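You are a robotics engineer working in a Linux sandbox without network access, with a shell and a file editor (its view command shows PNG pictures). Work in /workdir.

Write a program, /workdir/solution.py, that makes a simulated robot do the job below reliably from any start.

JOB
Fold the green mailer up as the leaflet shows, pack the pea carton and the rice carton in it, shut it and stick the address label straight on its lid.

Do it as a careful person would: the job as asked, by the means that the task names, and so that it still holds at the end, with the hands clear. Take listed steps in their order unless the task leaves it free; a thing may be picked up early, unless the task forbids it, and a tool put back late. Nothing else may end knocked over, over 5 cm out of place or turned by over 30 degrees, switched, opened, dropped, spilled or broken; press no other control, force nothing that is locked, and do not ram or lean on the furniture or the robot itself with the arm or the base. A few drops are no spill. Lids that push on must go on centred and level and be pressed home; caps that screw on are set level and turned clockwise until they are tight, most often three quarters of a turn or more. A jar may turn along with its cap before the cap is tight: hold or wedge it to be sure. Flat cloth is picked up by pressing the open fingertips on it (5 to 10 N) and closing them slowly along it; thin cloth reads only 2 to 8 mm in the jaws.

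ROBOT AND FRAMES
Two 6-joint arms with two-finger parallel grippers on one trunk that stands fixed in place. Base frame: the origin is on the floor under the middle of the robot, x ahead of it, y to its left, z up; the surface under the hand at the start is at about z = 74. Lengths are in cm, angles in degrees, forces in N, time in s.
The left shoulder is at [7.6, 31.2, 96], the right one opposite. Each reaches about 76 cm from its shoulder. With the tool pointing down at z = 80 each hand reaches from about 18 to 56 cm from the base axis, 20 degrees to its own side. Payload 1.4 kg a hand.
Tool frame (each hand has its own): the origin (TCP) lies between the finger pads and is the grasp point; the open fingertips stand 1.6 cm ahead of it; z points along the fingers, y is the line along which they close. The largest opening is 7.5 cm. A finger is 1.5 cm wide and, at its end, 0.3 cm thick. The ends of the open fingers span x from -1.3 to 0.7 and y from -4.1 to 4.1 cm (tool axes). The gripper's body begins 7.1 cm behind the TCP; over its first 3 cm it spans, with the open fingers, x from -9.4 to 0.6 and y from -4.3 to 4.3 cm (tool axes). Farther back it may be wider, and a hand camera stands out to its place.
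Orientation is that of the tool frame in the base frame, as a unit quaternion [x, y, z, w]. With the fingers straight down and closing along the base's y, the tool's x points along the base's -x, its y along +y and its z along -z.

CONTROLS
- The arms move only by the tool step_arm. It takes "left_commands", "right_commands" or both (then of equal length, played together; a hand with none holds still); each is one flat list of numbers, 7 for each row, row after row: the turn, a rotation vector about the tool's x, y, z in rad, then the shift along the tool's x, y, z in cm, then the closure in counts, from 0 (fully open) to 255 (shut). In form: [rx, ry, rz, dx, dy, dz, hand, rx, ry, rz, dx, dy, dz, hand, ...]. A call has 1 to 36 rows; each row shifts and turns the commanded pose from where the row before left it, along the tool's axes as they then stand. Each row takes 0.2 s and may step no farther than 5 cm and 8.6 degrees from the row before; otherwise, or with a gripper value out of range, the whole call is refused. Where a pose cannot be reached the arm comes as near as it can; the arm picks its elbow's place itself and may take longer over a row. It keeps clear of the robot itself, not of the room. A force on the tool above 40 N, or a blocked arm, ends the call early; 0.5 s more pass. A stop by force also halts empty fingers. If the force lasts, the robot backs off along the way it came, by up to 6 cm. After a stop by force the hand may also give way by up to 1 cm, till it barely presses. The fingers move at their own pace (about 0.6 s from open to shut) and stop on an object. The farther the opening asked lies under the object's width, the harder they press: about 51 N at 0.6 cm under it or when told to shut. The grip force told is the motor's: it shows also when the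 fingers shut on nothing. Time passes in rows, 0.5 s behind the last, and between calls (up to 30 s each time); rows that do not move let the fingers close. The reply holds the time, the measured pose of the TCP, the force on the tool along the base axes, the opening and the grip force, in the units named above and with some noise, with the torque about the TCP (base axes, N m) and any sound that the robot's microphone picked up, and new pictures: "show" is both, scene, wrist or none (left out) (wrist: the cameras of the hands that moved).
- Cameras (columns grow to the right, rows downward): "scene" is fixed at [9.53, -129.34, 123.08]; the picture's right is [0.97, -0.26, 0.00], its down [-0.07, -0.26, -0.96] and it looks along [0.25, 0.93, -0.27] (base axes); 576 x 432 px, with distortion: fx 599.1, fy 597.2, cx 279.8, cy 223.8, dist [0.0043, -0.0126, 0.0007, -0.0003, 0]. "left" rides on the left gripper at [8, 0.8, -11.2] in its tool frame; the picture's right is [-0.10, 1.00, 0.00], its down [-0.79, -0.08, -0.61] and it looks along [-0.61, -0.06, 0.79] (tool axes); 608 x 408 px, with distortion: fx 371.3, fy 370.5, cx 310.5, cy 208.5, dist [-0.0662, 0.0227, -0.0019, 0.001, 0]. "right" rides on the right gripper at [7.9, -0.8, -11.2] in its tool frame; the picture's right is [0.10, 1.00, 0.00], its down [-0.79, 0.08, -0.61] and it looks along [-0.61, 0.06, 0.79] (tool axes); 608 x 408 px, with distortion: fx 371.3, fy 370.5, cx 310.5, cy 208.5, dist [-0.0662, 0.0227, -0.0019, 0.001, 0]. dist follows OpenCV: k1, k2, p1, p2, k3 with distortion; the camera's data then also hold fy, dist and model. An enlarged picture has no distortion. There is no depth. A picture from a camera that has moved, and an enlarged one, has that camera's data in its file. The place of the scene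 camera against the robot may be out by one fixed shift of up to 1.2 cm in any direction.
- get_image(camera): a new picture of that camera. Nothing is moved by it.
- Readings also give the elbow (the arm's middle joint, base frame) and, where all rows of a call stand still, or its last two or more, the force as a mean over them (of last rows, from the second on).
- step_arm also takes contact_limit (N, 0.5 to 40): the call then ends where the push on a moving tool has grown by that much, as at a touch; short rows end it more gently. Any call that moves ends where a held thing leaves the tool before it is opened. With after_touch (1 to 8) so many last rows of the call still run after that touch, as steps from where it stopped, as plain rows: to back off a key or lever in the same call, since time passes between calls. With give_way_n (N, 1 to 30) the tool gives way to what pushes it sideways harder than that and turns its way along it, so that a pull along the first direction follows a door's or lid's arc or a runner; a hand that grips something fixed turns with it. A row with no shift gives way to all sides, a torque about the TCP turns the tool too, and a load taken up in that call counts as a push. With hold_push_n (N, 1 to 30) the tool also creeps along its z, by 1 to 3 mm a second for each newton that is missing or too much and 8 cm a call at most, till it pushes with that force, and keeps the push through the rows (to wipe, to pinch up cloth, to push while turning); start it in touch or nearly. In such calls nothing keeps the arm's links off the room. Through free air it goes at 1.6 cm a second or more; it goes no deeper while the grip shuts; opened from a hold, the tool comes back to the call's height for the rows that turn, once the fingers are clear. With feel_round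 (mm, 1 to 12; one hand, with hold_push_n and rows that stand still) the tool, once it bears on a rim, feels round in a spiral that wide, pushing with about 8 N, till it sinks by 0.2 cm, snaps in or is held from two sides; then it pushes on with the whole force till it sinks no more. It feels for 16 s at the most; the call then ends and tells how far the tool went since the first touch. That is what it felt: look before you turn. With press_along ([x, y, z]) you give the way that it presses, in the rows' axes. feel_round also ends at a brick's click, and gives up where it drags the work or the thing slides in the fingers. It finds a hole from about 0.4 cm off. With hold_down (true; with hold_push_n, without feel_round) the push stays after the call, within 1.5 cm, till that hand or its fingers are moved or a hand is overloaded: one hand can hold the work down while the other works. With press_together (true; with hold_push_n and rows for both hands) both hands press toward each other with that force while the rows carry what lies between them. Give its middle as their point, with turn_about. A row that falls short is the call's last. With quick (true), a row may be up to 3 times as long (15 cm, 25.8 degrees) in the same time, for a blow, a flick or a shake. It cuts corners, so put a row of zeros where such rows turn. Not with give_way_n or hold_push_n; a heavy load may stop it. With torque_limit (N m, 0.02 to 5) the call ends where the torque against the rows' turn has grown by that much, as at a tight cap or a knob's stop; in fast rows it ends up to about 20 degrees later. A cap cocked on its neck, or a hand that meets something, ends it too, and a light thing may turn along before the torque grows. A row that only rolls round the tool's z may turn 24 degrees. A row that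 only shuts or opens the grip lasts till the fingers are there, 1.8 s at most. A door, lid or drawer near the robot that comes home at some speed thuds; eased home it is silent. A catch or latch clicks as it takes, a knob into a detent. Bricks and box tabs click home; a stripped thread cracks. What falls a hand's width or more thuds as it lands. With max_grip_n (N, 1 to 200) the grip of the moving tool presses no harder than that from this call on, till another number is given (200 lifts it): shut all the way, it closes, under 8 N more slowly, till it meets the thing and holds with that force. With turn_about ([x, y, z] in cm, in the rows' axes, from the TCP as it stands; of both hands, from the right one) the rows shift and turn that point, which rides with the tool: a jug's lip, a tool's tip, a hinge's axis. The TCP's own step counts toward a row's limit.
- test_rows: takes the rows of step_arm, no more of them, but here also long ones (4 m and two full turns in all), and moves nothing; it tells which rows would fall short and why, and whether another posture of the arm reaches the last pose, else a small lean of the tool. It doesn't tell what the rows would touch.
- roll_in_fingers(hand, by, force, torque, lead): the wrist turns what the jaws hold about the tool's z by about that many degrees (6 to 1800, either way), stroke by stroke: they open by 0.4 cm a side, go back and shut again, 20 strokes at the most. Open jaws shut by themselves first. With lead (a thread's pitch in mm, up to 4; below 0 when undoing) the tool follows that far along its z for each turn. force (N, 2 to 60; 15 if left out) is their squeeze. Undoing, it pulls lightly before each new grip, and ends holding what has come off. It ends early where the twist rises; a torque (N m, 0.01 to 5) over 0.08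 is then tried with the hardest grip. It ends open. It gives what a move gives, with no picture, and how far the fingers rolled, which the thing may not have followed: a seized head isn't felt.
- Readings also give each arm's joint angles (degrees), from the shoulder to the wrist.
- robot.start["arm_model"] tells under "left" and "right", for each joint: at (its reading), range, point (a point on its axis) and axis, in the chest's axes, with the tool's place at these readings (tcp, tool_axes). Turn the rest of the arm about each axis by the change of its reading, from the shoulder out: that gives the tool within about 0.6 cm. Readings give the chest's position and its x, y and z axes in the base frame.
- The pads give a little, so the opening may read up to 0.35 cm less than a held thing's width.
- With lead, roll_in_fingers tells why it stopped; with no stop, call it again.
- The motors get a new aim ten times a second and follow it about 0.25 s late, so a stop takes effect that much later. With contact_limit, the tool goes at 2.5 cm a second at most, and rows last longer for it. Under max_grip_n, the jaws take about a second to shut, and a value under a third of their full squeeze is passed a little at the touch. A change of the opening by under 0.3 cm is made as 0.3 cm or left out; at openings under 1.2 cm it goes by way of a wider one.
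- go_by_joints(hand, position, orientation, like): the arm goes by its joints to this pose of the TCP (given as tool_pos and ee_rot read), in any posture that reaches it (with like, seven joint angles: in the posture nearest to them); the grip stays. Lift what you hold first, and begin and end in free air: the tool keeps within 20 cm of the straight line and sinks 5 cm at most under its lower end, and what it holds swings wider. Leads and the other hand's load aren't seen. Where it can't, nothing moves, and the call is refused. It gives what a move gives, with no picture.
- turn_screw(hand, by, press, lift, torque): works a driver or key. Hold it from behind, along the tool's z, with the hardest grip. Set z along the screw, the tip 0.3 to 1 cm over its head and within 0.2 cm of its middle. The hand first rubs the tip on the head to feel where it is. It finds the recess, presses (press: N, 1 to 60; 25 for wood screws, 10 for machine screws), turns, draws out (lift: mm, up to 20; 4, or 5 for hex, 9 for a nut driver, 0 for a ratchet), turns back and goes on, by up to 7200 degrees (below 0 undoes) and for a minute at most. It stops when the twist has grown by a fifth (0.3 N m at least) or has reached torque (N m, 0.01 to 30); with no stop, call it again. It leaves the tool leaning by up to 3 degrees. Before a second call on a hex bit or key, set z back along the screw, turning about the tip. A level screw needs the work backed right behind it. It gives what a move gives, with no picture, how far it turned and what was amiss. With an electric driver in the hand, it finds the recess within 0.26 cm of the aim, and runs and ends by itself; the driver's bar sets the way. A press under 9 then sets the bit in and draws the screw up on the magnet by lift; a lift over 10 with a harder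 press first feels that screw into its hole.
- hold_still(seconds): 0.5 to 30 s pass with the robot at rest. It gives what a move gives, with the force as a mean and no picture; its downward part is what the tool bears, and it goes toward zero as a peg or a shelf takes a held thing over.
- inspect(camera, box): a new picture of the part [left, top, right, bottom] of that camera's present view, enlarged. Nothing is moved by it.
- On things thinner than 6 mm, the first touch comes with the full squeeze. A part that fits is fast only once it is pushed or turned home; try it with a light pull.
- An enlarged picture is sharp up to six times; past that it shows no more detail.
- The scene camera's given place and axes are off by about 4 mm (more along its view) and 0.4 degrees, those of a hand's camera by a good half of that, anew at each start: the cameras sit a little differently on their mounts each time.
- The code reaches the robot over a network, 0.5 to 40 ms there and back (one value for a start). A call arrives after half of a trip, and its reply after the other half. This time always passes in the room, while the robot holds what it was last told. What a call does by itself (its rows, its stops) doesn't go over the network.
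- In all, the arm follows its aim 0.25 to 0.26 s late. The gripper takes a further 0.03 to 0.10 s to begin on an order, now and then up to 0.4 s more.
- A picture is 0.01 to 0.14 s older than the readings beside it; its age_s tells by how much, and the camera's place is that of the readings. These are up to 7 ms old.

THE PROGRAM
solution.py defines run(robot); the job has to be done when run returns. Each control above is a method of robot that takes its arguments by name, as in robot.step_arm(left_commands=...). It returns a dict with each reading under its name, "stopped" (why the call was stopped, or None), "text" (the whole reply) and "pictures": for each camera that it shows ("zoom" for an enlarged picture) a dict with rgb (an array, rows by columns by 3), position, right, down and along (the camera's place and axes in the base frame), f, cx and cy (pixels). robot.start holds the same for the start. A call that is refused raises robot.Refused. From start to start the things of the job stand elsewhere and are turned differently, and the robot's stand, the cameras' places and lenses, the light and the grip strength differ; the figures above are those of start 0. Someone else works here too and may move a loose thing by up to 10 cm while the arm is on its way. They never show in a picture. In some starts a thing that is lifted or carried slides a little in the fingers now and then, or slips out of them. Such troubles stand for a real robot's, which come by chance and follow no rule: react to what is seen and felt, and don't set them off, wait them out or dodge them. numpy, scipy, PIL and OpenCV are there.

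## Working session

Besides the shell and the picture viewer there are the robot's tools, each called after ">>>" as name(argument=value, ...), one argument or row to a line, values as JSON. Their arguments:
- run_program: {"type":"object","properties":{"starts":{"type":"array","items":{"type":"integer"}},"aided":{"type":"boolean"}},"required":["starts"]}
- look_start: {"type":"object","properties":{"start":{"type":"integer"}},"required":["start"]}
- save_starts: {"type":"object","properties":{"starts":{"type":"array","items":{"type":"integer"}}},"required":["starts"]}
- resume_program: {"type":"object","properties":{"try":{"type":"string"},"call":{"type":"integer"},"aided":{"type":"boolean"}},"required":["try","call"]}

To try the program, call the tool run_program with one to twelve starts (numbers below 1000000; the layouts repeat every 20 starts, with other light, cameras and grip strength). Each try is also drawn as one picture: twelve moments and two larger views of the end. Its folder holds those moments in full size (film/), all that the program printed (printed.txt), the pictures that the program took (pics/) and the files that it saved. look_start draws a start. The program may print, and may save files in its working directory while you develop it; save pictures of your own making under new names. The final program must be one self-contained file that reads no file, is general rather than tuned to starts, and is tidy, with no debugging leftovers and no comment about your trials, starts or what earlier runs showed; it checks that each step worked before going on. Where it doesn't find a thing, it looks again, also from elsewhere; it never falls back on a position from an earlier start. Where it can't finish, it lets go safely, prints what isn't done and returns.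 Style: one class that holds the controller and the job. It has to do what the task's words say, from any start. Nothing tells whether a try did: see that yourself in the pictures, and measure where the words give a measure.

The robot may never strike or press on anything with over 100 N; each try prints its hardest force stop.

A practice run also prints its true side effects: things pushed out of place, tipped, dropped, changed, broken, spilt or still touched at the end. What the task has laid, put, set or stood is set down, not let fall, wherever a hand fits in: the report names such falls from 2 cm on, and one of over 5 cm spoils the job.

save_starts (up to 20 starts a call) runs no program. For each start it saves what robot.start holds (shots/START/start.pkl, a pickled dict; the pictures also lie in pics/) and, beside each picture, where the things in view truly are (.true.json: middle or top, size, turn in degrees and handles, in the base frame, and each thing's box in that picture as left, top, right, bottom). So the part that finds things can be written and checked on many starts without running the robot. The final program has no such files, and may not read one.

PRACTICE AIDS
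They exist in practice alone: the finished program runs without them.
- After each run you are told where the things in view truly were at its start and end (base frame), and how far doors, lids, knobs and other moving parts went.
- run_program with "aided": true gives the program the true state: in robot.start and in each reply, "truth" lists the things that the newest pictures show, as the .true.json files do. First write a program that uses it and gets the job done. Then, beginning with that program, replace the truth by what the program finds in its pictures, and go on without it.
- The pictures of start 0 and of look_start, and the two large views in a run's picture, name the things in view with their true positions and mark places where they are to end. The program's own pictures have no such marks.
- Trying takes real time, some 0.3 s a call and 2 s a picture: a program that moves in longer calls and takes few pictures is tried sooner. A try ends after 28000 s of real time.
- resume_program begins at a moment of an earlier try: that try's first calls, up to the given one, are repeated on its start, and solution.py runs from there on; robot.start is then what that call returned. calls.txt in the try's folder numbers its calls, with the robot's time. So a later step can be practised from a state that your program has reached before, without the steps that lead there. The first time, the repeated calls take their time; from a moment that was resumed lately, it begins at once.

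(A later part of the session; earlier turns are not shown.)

```bash
cd /workdir; cat src/d_fold.py
```

```text
    # ------------------------------------------------------------------ getting ready

    def survey(self):
        """Calibrate arms and cameras on the flat blank, and find the table's edge and the other things."""
        views = [self.view(camera, self.robot.start['pictures'][camera]) for camera in SLOT]
        self.mailer = self.locate(views, self.mailer, 24, 180)
        self.resync()
        seen = 0
        for point, axes in (((-6, -16, 21), lean(0, 0, 0)), ((1, -17, 17), lean(28, 12, -50)),
                            ((-3, -17, 14), lean(8, 20, -10)), ((-2, -16, 15), lean(22, 0, 50)),
                            ((1, -19, 13), lean(0, 22, 95)), ((-7, -19, 21), lean(0, 0, 90))):
            self.set_frame(dict(x=np.clip(self.mailer['x'], 38, 44), y=np.clip(self.mailer['y'], -8, 8), yaw=0))
            self.both([via(point, axes, 7.5), via(point, axes, 7.5, rows=2)])
            views = [self.view(camera) for camera in SLOT]
            seen += self.see_mailer(views, {}, learn=True) or self.see_mailer(views, {}, 24, 180, learn=True)
        if seen < 3:
            raise RuntimeError('the blank is not to be seen')
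        self.edge = self.find_table_edge([self.view(hand) for hand in HANDS])
        for kind in ('pea', 'rice', 'label'):
            self.find(kind)

    def work_place(self):
        """Where the blank has to lie: in reach, between the two boards, with room for a finger in front."""
        pea, rice, label = (self.found[kind] for kind in ('pea', 'rice', 'label'))

        def half_width(yaw):
            return (BOARD[0] * abs(sind(yaw)) + BOARD[1] * abs(cosd(yaw))) / 2

        row = np.degrees(np.arctan2(pea['y'] - rice['y'], pea['x'] - rice['x']))
        left = (pea['y'] + rice['y']) / 2 - half_width(row) - 24
        right = label['y'] + 10.15 * sind(label['yaw']) + half_width(label['yaw']) + 24
        y = np.clip(0, right, left) if right < left else (right + left) / 2
        return max(38.5, self.edge + (14.7 if self.edge < 28.6 else 9)), y

    def drag(self, x, y, push=13.0):
        """Press on both ends of the blank and slide it to (x, y), square to the robot."""
        start, yaw = vec(self.mailer['x'], self.mailer['y'], TABLE), self.mailer['yaw']
        end_yaw = yaw - np.clip(1.08 * yaw, -65, 65)
        self.set_frame(dict(x=0, y=0, yaw=0))
        begin, shift, axes = {}, {}, {}
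        for hand, side in zip(HANDS, (1, -1)):
            spot = vec(side * np.clip(yaw / 6, -3.5, 3.5), side * 18.3, 0.3)
            begin[hand] = start + rz(yaw) @ spot
            shift[hand] = vec(x, y, TABLE) + rz(end_yaw) @ spot - begin[hand]
            tilt = vec(3 - np.clip(3 * (29 - begin[hand][0]), 0, 18), 4)
            for point in (begin[hand], begin[hand] + shift[hand]):
                way = (self.local(hand, point) - self.local(hand, self.chain[hand]['points'][0]))[:2]
                tilt += way / np.linalg.norm(way) * np.clip(2.2 * (np.linalg.norm(way) - 47), 0, 45) / 2
            axes[hand] = lean(*tilt, 90)

        def at(hand, point, up=0.0, rows=1, force=(0, 0, 0)):
            return via(self.local(hand, point) + (0, 0, up), axes[hand], rows=rows,
                       force=self.local(hand, self.origin + force))

        def tips():
            return {hand: vec(*self.local(hand, self.origin + self.tip(hand))[:2], TABLE + 0.3) for hand in HANDS}

        down = vec(0, 0, -push)
        self.move(**{hand: [at(hand, begin[hand], 15), at(hand, begin[hand], 2)] for hand in HANDS})
        self.move(**{hand: [at(hand, begin[hand], rows=3), at(hand, begin[hand], rows=4, force=down)]
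                     for hand in HANDS})
        goal = {hand: tip + shift[hand] for hand, tip in tips().items()}
        friction = dict.fromkeys(HANDS, 0.5)
        for _ in range(45):
            now = tips()
            middle, span, wanted = sum(now.values()) / 2, now['left'] - now['right'], goal['left'] - goal['right']
            angle = np.arctan2(np.cross(span, wanted)[2], span @ wanted)
            way = {hand: sum(goal.values()) / 2 - middle + angle * np.cross((0, 0, 1), now[hand] - middle)
                   for hand in HANDS}
            length = {hand: np.linalg.norm(way[hand]) + 1e-6 for hand in HANDS}
            far = max(length.values())
            if far < 0.9:
                break
            part = min(1, 2 / far)
            self.move(**{hand: [at(hand, now[hand] + part * way[hand], rows=3, force=down + friction[hand] * push
                                   * way[hand] / max(length[hand], far / 2))] for hand in HANDS})
            for hand, tip in tips().items():
                missing = 0.6 * part * length[hand] + 0.2 - (tip - now[hand]) @ way[hand] / length[hand]
                friction[hand] = np.clip(friction[hand] + 0.06 * missing, 0.3, 0.9)
        self.move(**{hand: [at(hand, tip, rows=3, force=down), at(hand, tip, rows=2), at(hand, tip, 4, rows=2),
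                            at(hand, tip, 14)] for hand, tip in tips().items()})
        self.mailer.update(x=x, y=y, yaw=end_yaw)

    def place_blank(self, attempt):
        x, y = self.work_place()

        def placed(slack):
            return (abs(self.mailer['x'] - x) < slack and abs(self.mailer['y'] - y) < 1.5 * slack
                    and abs(self.mailer['yaw']) < 3 * slack)

        self.look()
        if not placed(1.1):
            self.drag(x, y)
            self.look()
        return placed(1.2 + 0.3 * attempt)

    # ------------------------------------------------------------------ front and back wall

    def lift_front_edge(self, arc):
        """With the back wall held down, push on the blank's front edge and lift it by friction."""
        def push(angle, force, lift):
            return force * vec(cosd(angle), 0.2, -sind(angle)) + lift * vec(sind(angle), 0, cosd(angle))

        for forward, inward, force in ((3, 0, 6), (3, -4, 7), (0, 0, 8), (4, 4, 7), (6, -2, 6), (-2, -7, 8)):
            def raised(angle, rows):
                return via(arc(angle), lean(forward - 0.5 * angle, inward, 90), 7, 1, rows, push(angle, force, 2))

            axes = lean(forward, inward, 90)
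            self.move([via(arc(0) + (-1.55, 0, 1.2), axes, 7, 1), via(arc(0) - (1.15, 0, 0), axes, 7, 1, 3, (0, 0, -3)),
                       via(arc(0), axes, 7, 1, 4, (force + 2, 0.2 * force, -3)),
                       via(arc(0), axes, 7, 1, 2, (force, 0.2 * force, -1))])
            start = self.tip()[0]
            holds = start < -10.2
            for angles, rows, limit in (((4, 9, 14), 4, 1.6), ((21, 27, 33), 3, 4.2)):
                if holds:
                    self.move([raised(angle, rows) for angle in angles])
                    holds = self.tip()[0] - start < limit
            if holds:
                self.move([via(arc(22), lean(-7, inward, 90), 7, 1, 2, push(20, 3, 0)),
                           via(arc(13), lean(0, inward, 90), 7, 1, 2), via(arc(12, 19.5), lean(10, inward, 90), 7, 1, 2)])
                return True
            self.move([via(self.tip() + (0, 0, 1), axes, 7, 1), via(arc(0) + (-1.55, 0, 4), axes, 7, 1)])
            self.glance()
        return False

    def raise_front(self, attempt):
        """Tip the base up about the back crease, pinch the front wall and fold it as the base comes down."""
        self.use('right' if self.mailer['y'] > 1 else 'left')
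        overhangs = self.mailer['x'] - self.edge < 11.5

        def arc(angle, radius=17.6, v=-4.5):
            return vec(6.15 - radius * cosd(angle), v, radius * sind(angle))

        def scoop(angle, depth, width=6.0, rows=2):
            point = arc(angle, v=-6.5) + depth * vec(cosd(angle + 8), 0, -sind(angle + 8)) - (0.1, 0, 0.1)
            return via(point, lean(np.interp(angle, (10, 35, 76), (25, 34, 6)), 45, 90), width, 1, rows,
                       (2 * sind(angle), 0, 2 * cosd(angle)))

        def wall(base, angle, push, width=0.0, rows=2, back=0.0):
            axes = lean(90 - angle, 45, 90)
            point = arc(base, 12.3, -6.5) + vec(-2.7 * cosd(angle), 0, 0.15 + 2.7 * sind(angle)) - back * axes[:, 2]
            return via(point, axes, width, rows=rows, force=(0, 0, -push))

        holding = lean(2 + 2 * max(0, self.mailer['x'] - 41), 32, 70)
        self.move([via((-13, -10.5, 12), lean(3, 0, 90), 7, 1), via((-13, -4.5, 2.5), lean(3, 0, 90), 7, 1)],
                  [via((10.3, -12.5, 14), holding), via((10.3, -4.5, 7), holding)])
        self.press(self.other, (10.3, -4.5, 0.3), holding, 18, 5)
        if not overhangs and self.mailer.get('back', 0) < 20 and not self.lift_front_edge(arc):
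            self.retreat()
            return False
        z, axes = -0.9 if overhangs else 0.9, lean(25, 45, 90)
        self.move([via((-12.7, -7.5, 7), lean(15, 30, 90), 6, 1), via((-12.7, -6.5, z), axes, 6, 1),
                   via((-10.2, -6.5, z), axes, 6, 1, 3)]
                  + [scoop(*step) for step in ((15, 1.8), (25, 2.2), (36, 2.6), (48, 2.7), (62, 2.7))])
        self.move([scoop(62, 2.7, 0, 5), scoop(62, 2.7, 0), scoop(76, 2.7, 0, 4)])
        if self.width() > 0.1:
            self.wait(8)
            self.move([wall(60, 72, 0), wall(48, 60, 0)])
            self.move(other=self.rise(self.other, 7) + [ASIDE])
            self.move([wall(*step) for step in ((38, 60, 3), (28, 65, 4), (17, 70, 4), (7, 75, 4), (0, 80, 5), (0, 90, 5),
                                                (0, 100, 4), (0, 112, 4), (0, 100, 3), (0, 80, 1))]
                      + [wall(0, 75, 1, 4, 4), wall(0, 75, 0, 4, back=8)])
            self.mailer.update(front=62, back=36)
        else:
            self.retreat()
        self.look({'back': (0, 50), 'front': (0, 90)})
        return self.mailer['front'] > 40

    def feel_height(self, hand, point, axes):
        """Touch the base at a point; give how much higher than the card the fingertip then reads."""
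        self.press(hand, point, axes, 9)
        return self.tip(hand)[2] - point[2]

    def flatten(self, hand, sign, top, axes, height, beside=lambda angle: {}):
        """Push the front (sign -1) or back (+1) wall down over the base until it is folded by top."""
        angle, force = 138, 5.0
        for _ in range(12):
            point = vec(sign * (6.15 + 4.1 * cosd(angle) + 0.3 * sind(angle)), -5,
                        0.15 + 4.1 * sind(angle) - 0.25 * cosd(angle) + height)
            self.move(**{hand: [via(point, axes, rows=3, force=force * vec(-0.3 * sign, 0, -0.95))]}, **beside(angle))
            u, _, z = self.tip(hand) * (-sign, 1, 1) + (6.15, 0, -height - 0.15)
            reached = 180 - np.degrees(np.arctan2(z, u) - np.arcsin(0.36 / max(np.hypot(z, u), 0.4)))
            if reached > top - 1:
                break
            angle = min(angle + 5, top)
            force += np.clip(0.2 * (angle - reached), 0.7, 2)

    def fold_front(self, attempt):
        """Fold the front wall far past upright, so that it springs back to upright."""
        def axes(angle):
            return lean(np.interp(angle, (60, 140), (25, 15)), 25, 90)

        def push(angle, force, radius=4.2):
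            point = vec(-6.15 - radius * cosd(angle) - 0.4 * sind(angle), -5,
                        0.15 + radius * sind(angle) - 0.2 * cosd(angle) + height * np.clip((angle - 90) / 40, 0, 1))
            return via(point, axes(angle), rows=2, force=force * vec(sind(angle), 0, cosd(angle)))

        holding = lean(10, 32, 80)
        self.move([via((-2.2, -8, 11), axes(150))], [via((2, -12.5, 14), holding)])
        self.press(self.other, (2, -6.5, 0.3), holding, 16)
        height = self.feel_height(self.work, vec(-2.2, -5, 0.3), axes(150))
        self.move([via((-2.2, -5, 1), axes(150), rows=2), via((-3, -5, 8), axes(120)), push(60, 0, 9), push(35, 0, 7),
                   push(40, 0)] + [push(angle, np.interp(angle, (55, 140), (0, 6))) for angle in (60, 80, 100, 115, 130)])
        self.flatten(self.work, -1, 158 + 3 * attempt, axes(150), height)
        self.wait(10)
        self.move([push(140, 4), push(120, 2), push(100, 0.5), push(80, 0), push(80, 0, 10)])
        self.move(other=self.rise(self.other))
        ears = {hand + ' front ear': -35 for hand in HANDS}
        self.look({'front': (40, 120), 'back': (10, 50), **dict.fromkeys(ears, (-60, 0))}, front=90, **ears)
        return self.mailer['front'] > 80

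    def fold_back(self, attempt):
        """Pinch a lid wing, swing the lid forward with it and fold the back wall far past upright."""
        self.use('left')
        start = min(self.mailer['back'] + 2, 88)
        radius, outward = 12.5, 0.0

        def wing(angle, width=0.0, ahead=0.0, down=0.0, out=0.0, over=0.0, rows=2):
            along, normal = vec(cosd(angle), 0, sind(angle)), vec(-sind(angle), 0, cosd(angle))
            bent = turn(along, -np.interp(angle, (40, 60, 85, 110, 148), (42, 25, 3, 0, -12)))
            point = vec(6.15, outward - 9.3 - out, 0.15) + radius * along + bent @ vec(0, -1.3, 0) + over * normal
            return via(point, bent @ lean(angle - 90, 70, 90), width, rows=rows, force=ahead * normal - down * along)

        holding, pressing = lean(14, 28, 80), lean(5, 28, 90)
        self.move([wing(start, 7.5, out=9, over=9), wing(start, 7.5, out=6, over=-0.8)], [via((-0.5, -8, 14), holding)])
        height = self.feel_height(self.other, vec(2.4, -5, 0.3), pressing)
        self.move(other=[via((2.4, -5, 0.3), pressing, rows=2), via((2.4, -5, 2), pressing)])
        self.press(self.other, (-0.5, -4, 0.3), holding, 15, 3)
        self.move([wing(start, 7.5, over=-0.8, rows=4), wing(start + 3, rows=5), wing(start + 3, rows=3)])
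        if self.width() > 0.1:
            self.move([wing(angle, 0, np.interp(angle, (42, 65), (0, 2.3)), 2, rows=3)
                       for angle in (50, 60, 70, 80, 88) if angle > start + 3] + [wing(88, 0, 2.3, 7)])
            radius, outward = self.tip()[2] - 0.15, self.tip()[1] + 10.6
            self.move([wing(88, 0, 2.3, 8)])
            self.move(other=self.rise(self.other, 6) + [via((-3.5, -20, 13), holding), via((-3.5, -28, 18), holding)])
            self.move([wing(angle, 0, 2.6, np.interp(angle, (90, 120, 147), (8, 7, 4)), rows=2 + (angle > 120))
                       for angle in (100, 110, 120, 128, 135, 142)])
            self.move(other=[via(point, pressing) for point in ((2.5, -14, 15), (2.5, -5, 8), (2.8, -5, 4.2))])
            self.flatten(self.other, 1, 156 + 3 * attempt, pressing, height,
                         lambda angle: {self.work: [wing(max(angle, 142), 0, 2, 3, rows=3)]})
            self.wait(10)
            self.move([wing(142, 0, 2.7, 4, rows=3)], [via((2.8, -5, 3.5), pressing, rows=3)]
                      + [via(point, pressing) for point in ((2.5, -5, 8), (2.5, -16, 15), (-2, -26, 18))])
            self.move([wing(angle, 0, force, 3, rows=4) for angle, force in ((135, 1.8), (120, 1.2), (105, 0.6), (92, 0))]
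                      + [wing(92, 6, rows=4), wing(92, 6, out=8)])
            self.mailer.update({'back': 90, 'left back ear': -30, 'right back ear': -30})
        else:
            self.retreat()
        self.look({'back': (20, 110), 'front': (60, 110), 'left back ear': (-60, 0), 'right back ear': (-60, 0),
                   'left wing': (0, 30)})
        return self.mailer['back'] > 80

    # ------------------------------------------------------------------ ears and side walls

    def hold_base(self, force, work):
        """The other hand holds the base down while the working hand starts on its way."""
        holding = lean(14, 28, 80)
        self.move(work, [via((-2.5, -17, 15), holding), via((-0.5, -8, 14), holding)])
        self.press(self.other, (-0.5, -4.2, 0.3), holding, force)

    def fold_ears(self, hand, attempt):
        """Sweep both ears of one side far in, so that they spring back to square."""
        self.use(hand)
        top = 150 + 4 * attempt

        def axes(sign, angle):
            if sign > 0:
                return lean(*[np.interp(angle, (35, 70, 100, 140), values)
                              for values in ((0, 20, 36, 40), (48, 48, 36, 32), (0, -20, -52, -72))])
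            return lean(*[np.interp(angle, (0, 70, 120, 150), values)
                          for values in ((12, 24, 12, -4), (18, 30, 32, 30), (-76, -70, -76, -78))])

        def ear(sign, angle, z=1.6, force=1.2, radius=None):
            radius = radius or np.interp(angle, (0, 120), (3.2, 4.5))
            point = (sign * (6.4 - radius * sind(angle) + 0.9 * cosd(angle)),
                     -10 - radius * cosd(angle) - 0.9 * sind(angle), z)
            return via(point, axes(sign, angle), rows=2, force=force * vec(-sign * cosd(angle), sind(angle), 0))

        self.hold_base(13, [via((-3, -19, 14), lean(14, 35, 40)), via((6, -24, 12), axes(1, 0))])
        self.move([via((12.3, -20, 4), axes(1, 0)), via((12.3, -12.7, 1.6), axes(1, 0))]
                  + [ear(1, angle) for angle in np.linspace(0, top, 8)])
        self.wait(8)
        self.move([ear(1, 120, force=0), ear(1, 95, force=0), ear(1, 70, 3, 0), ear(1, 60, 8, 0, 8)]
                  + [via(point, axes(-1, 0)) for point in ((-9, -19, 9), (-12.3, -13, 7), (-12.3, -12.7, 1.6))]
                  + [ear(-1, angle) for angle in np.linspace(0, top, 8)])
        self.wait(8)
        self.move([ear(-1, 120, force=0), ear(-1, 100, 2.5, 0), ear(-1, 80, 5, 0, 4), ear(-1, 70, 10, 0, 7)])
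        self.move(self.rise(self.work), self.rise(self.other))
        ears = {hand + ' front ear': 85, hand + ' back ear': 85}
        self.look({**dict.fromkeys(ears, (-40, 110)), 'back': (70, 100), 'front': (60, 100)}, **ears)
        return all(self.mailer[name] > 45 for name in ears)

    def raise_side(self):
        """Lift a side's edge by friction, pinch its inner wall and pull the outer wall up with it."""
        def along(angle):
            return vec(0, -cosd(angle), sind(angle))

        def normal(angle):
            return vec(0, sind(angle), cosd(angle))

        def at(outer, inner, radius):
            return vec(-1, -10.3, 0.15) + 5.5 * along(outer) + radius * along(outer + inner)

        def pinch(outer, inner, width=0.0, radius=2.9, rows=2, finger=0, force=0.0):
            return via(at(outer, inner, radius), rx(90 - outer - inner) @ lean(31), width, finger, rows,
                       force * normal(outer))

        for inward, forward, force in ((8, 15, 7), (4, 10, 7), (11, 14, 8), (1, 6, 8), (7, 19, 9), (-2, 10, 9)):
            def axes(angle):
                return rx(inward - 0.14 * angle) @ lean(np.interp(angle, (0, 70), (forward, 31)))

            def lifted(angle, rows):
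                return via(at(min(angle / 4, 5), angle, 5.7) - (0, 0, 0.15), axes(angle), 5, -1, rows,
                           3 * normal(angle) - force * along(angle))

            self.move([via((-1, -22.9, 1.5), axes(0), 5, -1), via((-1, -22.6, 0), axes(0), 5, -1, 3, (0, 0, -3)),
                       via((-1, -21.5, 0), axes(0), 5, -1, 4, (0, force + 1, -3)),
                       via((-1, -21.5, 0), axes(0), 5, -1, 2, (0, force, -1))])
            start = self.tip()[1]
            self.move([lifted(angle, 3) for angle in (8, 18, 30)])
            if self.tip()[1] - start > 1.9:
                self.move([via(self.tip() + (0, 0, 1), axes(20), 5, -1), via((-1, -23, 6), axes(0), 5, -1)])
                self.glance()
                continue
            self.move([lifted(angle, 2) for angle in (45, 60, 75, 82)]
                      + [via(at(0, 70, 5.9), axes(70), 5, -1, 2, -2 * along(70)),
                         via(at(0, 45, 7.2), rx(5) @ lean(28), 5, -1, 2), via(at(0, 20, 6.5), rx(25) @ lean(25), 5, -1),
                         via(at(0, 20, 3.4), rx(30) @ lean(28), 5, -1, 3)])
            self.move([pinch(0, 58, rows=5, finger=-1), pinch(0, 60, rows=3)])
            if self.width() > 0.1:
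                self.move([pinch(*step, force=2) for step in ((12, 58), (25, 52), (45, 42), (65, 30), (86, 15))])
                self.wait(2)
                self.move([pinch(70, 15), pinch(58, 20, 4, rows=4), pinch(58, 20, 4, 8)])
                return True
            self.move([pinch(0, 60, 5, 8)])
            self.glance()
        return False

    def square_walls(self):
        """Nudge the front and the back wall in until they stand upright."""
        pushing, pinching = lean(25, 15, 90), lean(-2, 62, 90)
        self.move([via(point, pushing) for point in ((-6, -16, 13), (-9, -7, 9), (-8.7, -5, 3.2))]
                  + [via((-6.8, -5, 3.2), pushing, rows=3), via((-6.5, -5, 3.2), pushing, rows=4, force=(4.5, 0, -0.5)),
                     via((-6.5, -5, 3.2), pushing, rows=3, force=(4.5, 0, -0.5)),
                     via((-8.7, -5, 3.2), pushing, rows=3), via((-9, -8, 9), pushing),
                     via((-2, -19, 14), lean(10, 45, 90), 6), via((6.3, -16, 14), pinching, 6),
                     via((6.3, -10.4, 12.3), pinching, 6)]
                  + [via((5.3, -10.4, 12.3), pinching, 0.9, rows=rows, force=(-1.5, 0, 0)) for rows in (5, 4)]
                  + [via((5.8, -10.4, 12.3), pinching, 5, rows=3), via((5.8, -17, 15), pinching, 5),
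                     via((0, -22, 15), lean(8, 25, 40), 5)])

    def roll_side(self):
        """One finger stands the outer wall up, the other rolls the inner wall over and down into its slots."""
        def inner(v, z, inward, width, force=0.0):
            return via((-1, v, z), rx(inward) @ lean(30), width, 1, 2, (0, force, 0))

        def outer(angle, inward, width, radius, force, down=0.0, rows=2):
            normal = vec(0, sind(angle), cosd(angle))
            point = vec(-1, -10.3, 0) + radius * vec(0, -cosd(angle), sind(angle)) - 0.3 * normal
            return via(point, rx(inward) @ lean(30), width, -1, rows, force * normal - (0, 0, down))

        def astride(z, width=0.0, down=0.0):
            return via((-1, -10, z), lean(30), width, rows=4, force=(0, 0, -down))

        self.move([inner(-19.5, 12, 25, 2), inner(-19.3, 7.2, 35, 2), inner(-14.5, 7.2, 48, 4, 1),
                   inner(-11.5, 7.2, 52, 6, 2), outer(42, 52, 6, 3.7, 3), outer(62, 52, 5.8, 3.5, 4),
                   outer(76, 50, 5.5, 3.2, 5), outer(88, 46, 5.3, 2.8, 5, 2)]
                  + [outer(88, *step, 4, 6, 3) for step in ((34, 5.2, 2.4), (20, 4.8, 2.3), (8, 4.2, 2.3), (0, 3.2, 2))])
        if self.tip()[2] > 3.7:
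            self.move([via((-1, -10.45, 9), lean(30), 4, -1, 4)])
            return False
        self.heard = ''
        self.move([via((-1, -10.45, 1.3), lean(30), 2.9, -1, 4, (0, 1, -3)),
                   via((-1, -10.45, 1.3), lean(30), 2.9, -1, 2, (0, 1, -2)), astride(1.3), astride(1.3)])
        self.move([astride(1.3), astride(0.4, down=12), astride(0.4, down=12)], grip=5)
        self.move([astride(0.8), astride(0.8, 2.5), astride(9, 2.5)], grip=200)
        return 'click' in self.heard

    def fold_side(self, hand, attempt):
        self.use(hand)
        wall, top, inner = (hand + name for name in (' wall', ' top', ' inner'))
        self.hold_base(16, [via((-1, -23, 15), rx(2) @ lean(8), 5, -1)])
        latched = False
        if self.mailer.get(wall, 0) > 25 or self.raise_side():
            if self.mailer.get(self.other + ' inner', 0) < 80:
                self.square_walls()
            latched = self.roll_side()
            self.mailer.update({wall: 90, top: 83, inner: 96} if latched else {wall: 45, top: 50, inner: 30})
        self.move(self.rise(self.work), self.rise(self.other))
        if latched:
            self.mailer.update({'front': 90, 'back': 90, hand + ' front ear': 90, hand + ' back ear': 90})
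        self.look({wall: (0, 90), top: (0, 90), inner: (0, 100)})
        return self.mailer[wall] > 78 and (latched or self.mailer[top] + self.mailer[inner] > 150)
```

```bash
cd /workdir; cat src/e_pack.py src/z_run.py
```

```text
    # ------------------------------------------------------------------ packing

    def carton_grip(self, carton):
        """Set the frame under a carton, facing the way that the left hand takes it best; give the hand's axes."""
        choices = []
        for yaw in (carton['yaw'], carton['yaw'] + 180):
            self.set_frame(dict(carton, yaw=yaw), carton['z'] - CARTON[2] / 2)
            for roll in (0, 4, -4, 8, -8, 12, -12, 16, -16):
                axes = rx(roll) @ lean(30)
                misses = [self.shortfall('left', via(point, axes, tip=0)) for point in ((-1, 0, 2), (-2, 0, 10))]
                choices.append((30 * misses[0][0] + 8 * misses[1][0] + abs(roll) + 2 * abs(misses[0][1][5]), yaw, roll))
        _, yaw, roll = min(choices)
        self.set_frame(dict(carton, yaw=yaw), carton['z'] - CARTON[2] / 2)
        return rx(roll) @ lean(30)

    def pick_carton(self, kind):
        """Take a carton across its width and lift it; give its state as it lay, or None."""
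        carton = self.find(kind)
        axes = self.carton_grip(carton)
        self.move([via((-3, 0, 15), axes, 7.5, tip=0), via((-1.5, 0, 7), axes, 7.5, rows=4, tip=0)])
        seen = self.see_thing([self.view('left')], kind, carton, 3, 15)
        if not seen or np.hypot(seen['x'] - carton['x'], seen['y'] - carton['y']) > 2.5:
            self.move([via((-3, 0, 15), axes, 7.5, tip=0)])
            return None
        heading = np.degrees(np.arctan2(self.axes[1, 0], self.axes[0, 0]))
        self.set_frame(dict(seen, yaw=heading + (seen['yaw'] - heading + 90) % 180 - 90), seen['z'] - CARTON[2] / 2)
        self.move([via((-1, 0, 5.5), axes, 7.5, tip=0), via((-1, 0, 2), axes, 7.5, rows=4, tip=0)])
        self.move([via((-1, 0, 2), axes, rows=6, tip=0)], grip=25)
        if abs(self.width() - CARTON[1]) > 0.6:
            self.move([via((-1, 0, 2), axes, 7.5, rows=4, tip=0), via((-3, 0, 15), axes, 7.5, tip=0)], grip=200)
            return None
        self.carrying = kind
        self.move([via((-1, 0, 5), axes, rows=3, tip=0), via((-2, 0, 10.5), axes, tip=0)])
        return seen

    def carton_in_hand(self, kind):
        """How far along the fingers' plane the carried carton lies from where it was taken: shift and pitch."""
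        middle = self.origin + self.axes @ MIRROR @ (self.tip() + (1, 0, -0.6))
        guess = dict(x=middle[0], y=middle[1], z=middle[2] - TABLE, yaw=self.mailer['yaw'])
        state, doubt, agreeing = self.fit([self.view(camera) for camera in SLOT], kind, guess,
                                          dict(x=1, y=0.4, z=0.8, yaw=3, pitch=10, roll=5))
        if agreeing < 25 or doubt['pitch'] > 3 or doubt['x'] > 0.4:
            return np.zeros(3), 0.0
        shift = self.axes.T @ (vec(state['x'], state['y'], TABLE + state['z']) - middle)
        return np.clip(shift, -2, 2) * (1, 0, 1), np.clip(state['pitch'], -15, 15)

    def is_packed(self, kind):
        """Whether the carton's top shows inside the mailer."""
        patch = np.array([[(u, v, 3.1) for u in np.arange(-3, 3.1)] for v in np.arange(-8, 8.1, 0.5)])
        for hand in HANDS:
            view = self.view(hand)
            coloured = self.sample(self.colours(view, kind)[1], self.project(view, patch @ self.axes.T + self.origin))
            if (coloured > 0).sum() > 30:
                return True
        return False

    def pack(self, kind, v, attempt):
        self.use('left')
        if attempt and self.is_packed(kind):
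            return True
        self.move([via((-3, -26, 19), lean(10, 0, 30), 7.5)], [ASIDE])
        if self.pick_carton(kind):
            self.set_frame(self.mailer)
            self.move([via((-2.5, -16, 11.5), lean(30), force=(0, 0, 1), tip=0),
                       via((-1.2, v, 10.5), lean(30), rows=3, force=(0, 0, 1), tip=0)])
            if abs(self.width() - CARTON[1]) < 0.6:
                shift, pitch = self.carton_in_hand(kind)
                axes, offset = lean(30 + pitch), ry(-pitch) @ (vec(-1, 0, 0.6) - shift)

                def over(u, z, width=0.0, rows=3, force=0.0):
                    return via(vec(u, v, z) + offset, axes, width, rows=rows, force=(0, 0, force), tip=0)

                self.move([over(0, 7.7, force=1), over(0, 2.6, rows=5, force=1), over(0.4, 1.7, force=-2),
                           over(0.4, 1.7, rows=2, force=-2)])
                self.carrying = None
                self.move([over(0.4, 1.8, 6.5, 4), over(-0.5, 8.5, 6.5)], grip=200)
        self.carrying = None
        self.move(self.rise(self.work, 17, width=7.5), grip=200)
        self.look()
        return self.is_packed(kind)

    # ------------------------------------------------------------------ shutting

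    @staticmethod
    def on_lid(opening, along, ahead, v):
        """A point so far along the lid and so far before its inside, with the lid open by an angle."""
        return vec(6.15 - along * cosd(opening) - ahead * sind(opening), v,
                   5.5 + along * sind(opening) - ahead * cosd(opening))

    def crease_wings(self, attempt):
        """Pinch both wings of the upright lid and turn them forward."""
        def wing(angle, width=0.0, back=0.0, rows=2, down=0.0):
            axes = rz(-angle) @ lean(0, 48, 90)
            point = self.on_lid(90, 7, 2 * sind(angle), -9.3 - 2 * cosd(angle)) - back * axes[:, 2]
            return via(point, axes, width, rows=rows, force=(0, 0, -down))

        start = max(0.0, min(self.mailer.get(hand + ' wing', 0) for hand in HANDS))
        self.both([wing(start, 5, 9), wing(start, 5, 4), wing(start, 5, rows=3), wing(start, rows=4), wing(start)])
        self.both([wing(angle, down=2) for angle in np.linspace(start, 70, 5)[1:]])
        for first, second in (HANDS, HANDS[::-1]):
            self.move(**{first: [wing(85, down=2), wing(102, down=2), wing(102, down=2, rows=10), wing(85), wing(68)],
                         second: [wing(68, down=2)]})
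        self.both([wing(60), wing(60, 4, rows=3), wing(60, 4, 6)])
        wings = {hand + ' wing': 54 for hand in HANDS}
        self.look(dict.fromkeys(wings, (0, 80)), **wings)
        return all(self.mailer[name] > 30 for name in wings)

    def hold_carton(self, work):
        """The other hand holds the packed box down by a carton while the working hand starts on its way."""
        holding = lean(18, 24, 80)
        self.move(work, [via((-5, -15, 16), holding), via((-3, -6.2, 13), holding)])
        self.press(self.other, (-2, -3.4, 3.1), holding, 14, 5)

    def fold_wing(self, hand, attempt):
        """Squeeze a wing nearly flat against the lid, so that it springs back to square."""
        self.use(hand)

        def wing(angle, gap, force=0.0, radius=(2.6, 2.0, 3.0)[attempt % 3], out=0.0, rows=3):
            ahead = radius * sind(angle) - 0.15 * cosd(angle)
            point = self.on_lid(90, 7.2, ahead, -9.3 - radius * cosd(angle) - 0.15 * sind(angle) - out)
            return via(point, lean(0, 60, 90), ahead + 0.15 + gap, 1, rows, (0, force * sind(angle), 0))

        self.hold_carton([via((0, -24, 17), lean(5, 45, 90), 4)])
        self.move([wing(48, 1.3, out=8, rows=2), wing(48, 1.6, out=1.7, rows=2), wing(55, 1.6, rows=2),
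                   wing(75, 1.5, 3.5), wing(95, 1.3, 6.5), wing(115, 0.8, 7), wing(135, 0.3, 7, 2.9),
                   wing(150, 0, 6, 3.2), wing(160, 0, 6, 3.2)], grip=20)
        squeezed = 0.7 < self.width() < 2.4
        self.wait(2)
        self.move([wing(140, 0.3, 3, 3.2), wing(115, 0.7, 2, 3.2), wing(95, 1.9, 0, 3.2),
                   wing(90, 1.9, 0, 3.2, 2.5, 2), wing(90, 1.9, 0, 3.2, 6, 2)], grip=200)
        self.move(other=self.rise(self.other))
        self.look({hand + ' wing': (40, 110)}, **{hand + ' wing': 90 if squeezed else 55})
        return squeezed

    def crease_flap(self, attempt):
        """Pinch the tuck flap from the side and fold it forward, leaning the lid back meanwhile."""
        self.use('right' if self.mailer['y'] < -4 else 'left')

        def flap(angle, opening=90.0, width=0.0, out=0.0, rows=2, inward=0.0, back=0.0):
            point = self.on_lid(opening, 12 + 2.8 * cosd(angle), 2.8 * sind(angle), -6.2 - out)
            force = inward * vec(cosd(opening), 0, -sind(opening)) + back * vec(sind(opening), 0, cosd(opening))
            return via(point, ry(opening - angle - 90) @ lean(0, 50, 90), width, rows=rows, force=force)

        start = max(0.0, self.mailer.get('flap', 0))
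        self.hold_carton([via((2, -22, 21), lean(0, 45, 90), 5)])
        self.move([flap(start, width=5, out=10), flap(start, width=5, out=4), flap(start, width=5, rows=3),
                   flap(start, rows=4), flap(start)])
        pinched = self.width() > 0.1
        if pinched:
            self.move([flap(start + part * (108 - start), 90 + 30 * part, inward=2, back=5 * min(1, 0.3 + 2 * part))
                       for part in np.linspace(0.15, 1, 6)])
            self.wait(3)
            self.move([flap(88, 108, back=1.5), flap(68, 94), flap(54, 86)])
            start = 54
        self.move([flap(start, 88, 3, rows=4), flap(start, 88, 3, 6)])
        self.move(other=self.rise(self.other))
        self.look({'flap': (0, 80), 'lid': (-20, 20)}, flap=start)
        return pinched

    def shut_lid(self, attempt):
        """Astride the lid's ridge, bend the flap under and carry the lid down; the other hand presses it home."""
        def ridge(opening, angle, forward, width, inward=0.0, down=0.0, above=0.0):
            point = self.on_lid(opening, 12 + 3.3 * cosd(angle) + 0.15 * sind(angle) + above,
                                3.3 * sind(angle) - 0.15 * cosd(angle), -2)
            force = inward * vec(cosd(opening), 0, -sind(opening)) - down * vec(sind(opening), 0, cosd(opening))
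            return via(point, lean(forward, 36, 90), width, 1, 3, force)

        self.move([via((0, -14, 25), lean(5, 40, 90), 4), ridge(90, 55, 0, 4, above=3.5), ridge(90, 55, 0, 4),
                   ridge(90, 75, 0, 4, 3), ridge(87, 90, 0, 4, 5)], [ASIDE])
        self.move([ridge(*step) for step in (
            (78, 96, 0, 4, 5.5, 1.5), (66, 102, 0, 3.9, 5.5, 2.3), (56, 110, 2, 3.7, 5, 2.3), (46, 118, 11, 3.45, 4, 2.3),
            (36, 120, 20, 3.45, 3, 2.3), (26, 120, 30, 3.45, 2.5, 2.3), (19, 120, 35, 3.45, 2, 2.3),
            (14, 118, 36, 3.5, 2, 2.5))])
        pressing = lean(5, 36, 90)
        self.move(other=[via((-2, -13, 14), pressing), via((-2.5, -6.3, 10), pressing),
                         via((-2.5, -6.3, 7.6), pressing, rows=4, force=(0, 0, -2))])
        self.move(self.rise(self.work, 12, 3.5, 4.2) + [ASIDE])
        self.move(other=[via((-2.8, -6.3, LID_TOP), pressing, rows=rows, force=(0, 0, -15)) for rows in (6, 4)])
        self.move(other=self.rise(self.other))
        self.look({'lid': (0, 90), 'flap': (40, 100)}, lid=90, flap=90)
        return self.mailer['lid'] > 85

    # ------------------------------------------------------------------ label

    def peel_label(self):
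        """Pinch the label's loose end and twist it off the feeder; give where its origin lies in the tool."""
        label = self.find('label')
        self.set_frame(label, label['z'])
        forward = next((angle for angle in (45, 40, 35, 30) if all(
            self.shortfall('right', via(point, lean(angle, 27, -90)))[0] < 0.6
            for point in ((-3.5, 0, -2), (-2.5, 0, 5)))), 25)
        axes, back = lean(forward, 27, -90), vec(-sind(forward), 0, cosd(forward))
        low = -1.4 * cosd(forward) / sind(forward)
        width = min((1.4 - low) / sind(forward), 7.5)
        self.move([via((-6, 0, 10), axes, width, -1), via((-5.5, 0, 2), axes, width, -1, 4)])
        seen = self.see_thing([self.view('right')], 'label', label, 3, 15)
        if not seen or np.hypot(seen['x'] - label['x'], seen['y'] - label['y']) > 2:
            self.move([via((-6, 0, 10), axes, width, -1)])
            return None
        self.set_frame(seen, seen['z'])
        self.move([via((-5, 0, low), axes, width, -1, 2), via((-1.95, 0, low), axes, width, -1, 3),
                   via((-1.75, 0, 1), axes, width - 1, -1, 4), via(1.4 * back, axes, 0.6, rows=5),
                   via(1.2 * back, axes, 0.6, rows=2, force=-back)])
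        point = self.tip()
        self.move([via(point, axes, 0.6, rows=2), via(point, axes, rows=6)])
        point, (tcp, tool) = self.tip(), self.pose('right')
        for twist in (-19, 19, -26, 26):
            self.move([via(point, axes @ rz(twist), rows=5), via(point, axes, rows=4),
                       via(point + (0, 0, 1.8), axes, rows=4)])
            if self.tip()[2] - point[2] > 1.2:
                self.move([via(point + (-1, 0, 7), axes)])
                return tool.T @ (self.origin - tcp)
            self.move([via(point, axes, rows=3)])
        self.move([via(point, axes, 2, rows=4), via(point + 5 * back, axes, 2, rows=3), via((-6, 0, 10), axes, 2)])
        return None

    def label_in_hand(self, origin):
        """The state of the carried label, or None if it isn't there."""
        views, (tcp, tool) = [self.view(camera) for camera in SLOT], self.pose('right')
        x, y, z = tcp + tool @ origin - (0, 0, TABLE)
        state = max((dict(x=x, y=y, z=z, yaw=self.mailer['yaw'], pitch=pitch) for pitch in range(-20, 61, 10)),
                    key=lambda tried: self.cover(views, 'label', tried) @ (1, -0.3))
        state = self.fit(views, 'label', state, dict(x=0.8, y=0.8, z=0.6, yaw=8, pitch=12, roll=6, bend=10))[0]
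        coloured, missing = self.cover(views, 'label', state)
        return state if coloured > 40 and missing < coloured else None

    def stick_label(self, attempt):
        """Lay the label on the lid, far edge first, and press it on with the other hand."""
        self.use('right')
        self.move([via((-3, -26, 19), lean(10, 0, 20), 7.5)], [ASIDE])
        origin = self.peel_label()
        self.set_frame(self.mailer)
        if origin is None:
            return False
        axes, hinge = lean(38, 27, -90), vec(-1.4, -2, LID_TOP)
        self.move([via(hinge + (-1, -10, 10), axes), via(hinge + (0, 0, 8), axes, rows=4)])
        label = self.label_in_hand(origin)
        if label is None:
            self.move([ASIDE])
            return False
        straighten = rx(-np.clip(label['roll'], -8, 8)) @ rz(self.mailer['yaw'] - label['yaw'])
        grip = straighten @ (self.tip() - self.local('right', vec(label['x'], label['y'], TABLE + label['z'])))
        axes = straighten @ axes

        def laid(angle, above=0.0, force=0.0):
            point = hinge + grip + vec(6.15 * (1 - cosd(angle)), 0, 6.15 * sind(angle) + above)
            return via(point, axes, rows=3, force=(0, 0, -force))

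        pitch = max(label['pitch'], 0)
        self.move([laid(pitch, 1.5)] + [laid(angle, 0.1) for angle in np.linspace(pitch, 0, 4)] + [laid(0, force=1)])
        pressing = lean(0, 42, 90)
        self.move(other=[via((3, -10, 15), pressing)])
        self.press(self.other, (2.6, 0, LID_TOP), pressing, 10, 5)
        point = self.tip()
        self.move([via(point, axes, 1, rows=4), via(point + 4.5 * vec(-sind(38), 0, cosd(38)), axes, 1, rows=5),
                   via((-9, -10, 15), axes, 1), via((-6, -24, 18), lean(15, 16, -10), 7.5), ASIDE])
        self.move(other=self.rise(self.other, 8))
        pressing = lean(8, 25, 90)
        for u, v in ((3.9, -1.8), (3.9, 5.8), (0.3, 2), (-3.2, 5.4), (-3.2, 2), (-3.2, -1.4)):
            self.move(other=[via((u, v, LID_TOP + 2), pressing), via((u, v, LID_TOP), pressing, rows=2),
                             via((u, v, LID_TOP), pressing, rows=4, force=(0, 0, -9)),
                             via((u, v, LID_TOP), pressing, rows=2, force=(0, 0, -9)),
                             via((u, v, LID_TOP), pressing, rows=2), via((u, v, LID_TOP + 2), pressing)])
        self.move(other=self.rise(self.other))
        self.look({'lid': (60, 90)})
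        x, y, _ = self.origin + self.axes @ hinge
        stuck = self.see_thing([self.view(hand) for hand in HANDS], 'label',
                               dict(x=x, y=y, z=LID_TOP, yaw=self.mailer['yaw']), 3, 15)
        if not stuck or abs(stuck['yaw'] - self.mailer['yaw']) > 10:
            print('The label may not lie straight on the lid.')
        return True

    # ------------------------------------------------------------------ the job

    def steps(self):
        """What isn't done if the step fails, the step with its arguments, and how often it is tried."""
        return [('the blank does not lie ready', self.place_blank, (), 5),
                ('the front wall is not raised', self.raise_front, (), 3),
                ('the front wall does not stand', self.fold_front, (), 3),
                ('the back wall does not stand', self.fold_back, (), 3),
                ('the right ears are not folded in', self.fold_ears, ('right',), 3),
                ('the left ears are not folded in', self.fold_ears, ('left',), 3),
                ('the right side is not locked', self.fold_side, ('right',), 4),
                ('the left side is not locked', self.fold_side, ('left',), 4),
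                ('the pea carton is not packed', self.pack, ('pea', 3.9), 5),
                ('the rice carton is not packed', self.pack, ('rice', -3.9), 5),
                ('the lid wings are not creased', self.crease_wings, (), 3),
                ('the right lid wing is not folded', self.fold_wing, ('right',), 3),
                ('the left lid wing is not folded', self.fold_wing, ('left',), 3),
                ('the tuck flap is not folded', self.crease_flap, (), 3),
                ('the lid is not shut', self.shut_lid, (), 3),
                ('the label is not stuck on', self.stick_label, (), 4)]

    def succeeds(self, step, arguments, attempt):
        """Try a step once; after a stop, get clear and see where the mailer is."""
        try:
            return step(*arguments, attempt)
        except (RuntimeError, self.robot.Refused):
            self.retreat()
            self.look()
            return False

    def run(self):
        undone = 'the things of the job are not found'
        try:
            self.survey()
            for undone, step, arguments, tries in self.steps():
                if not any(self.succeeds(step, arguments, attempt) for attempt in range(tries)):
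                    raise RuntimeError('the step failed each time')
        except (RuntimeError, self.robot.Refused) as reason:
            self.retreat()
            print(f'Not finished: {undone} ({reason}); the steps after that are not done.')


def run(robot):
    MailerJob(robot).run()
```

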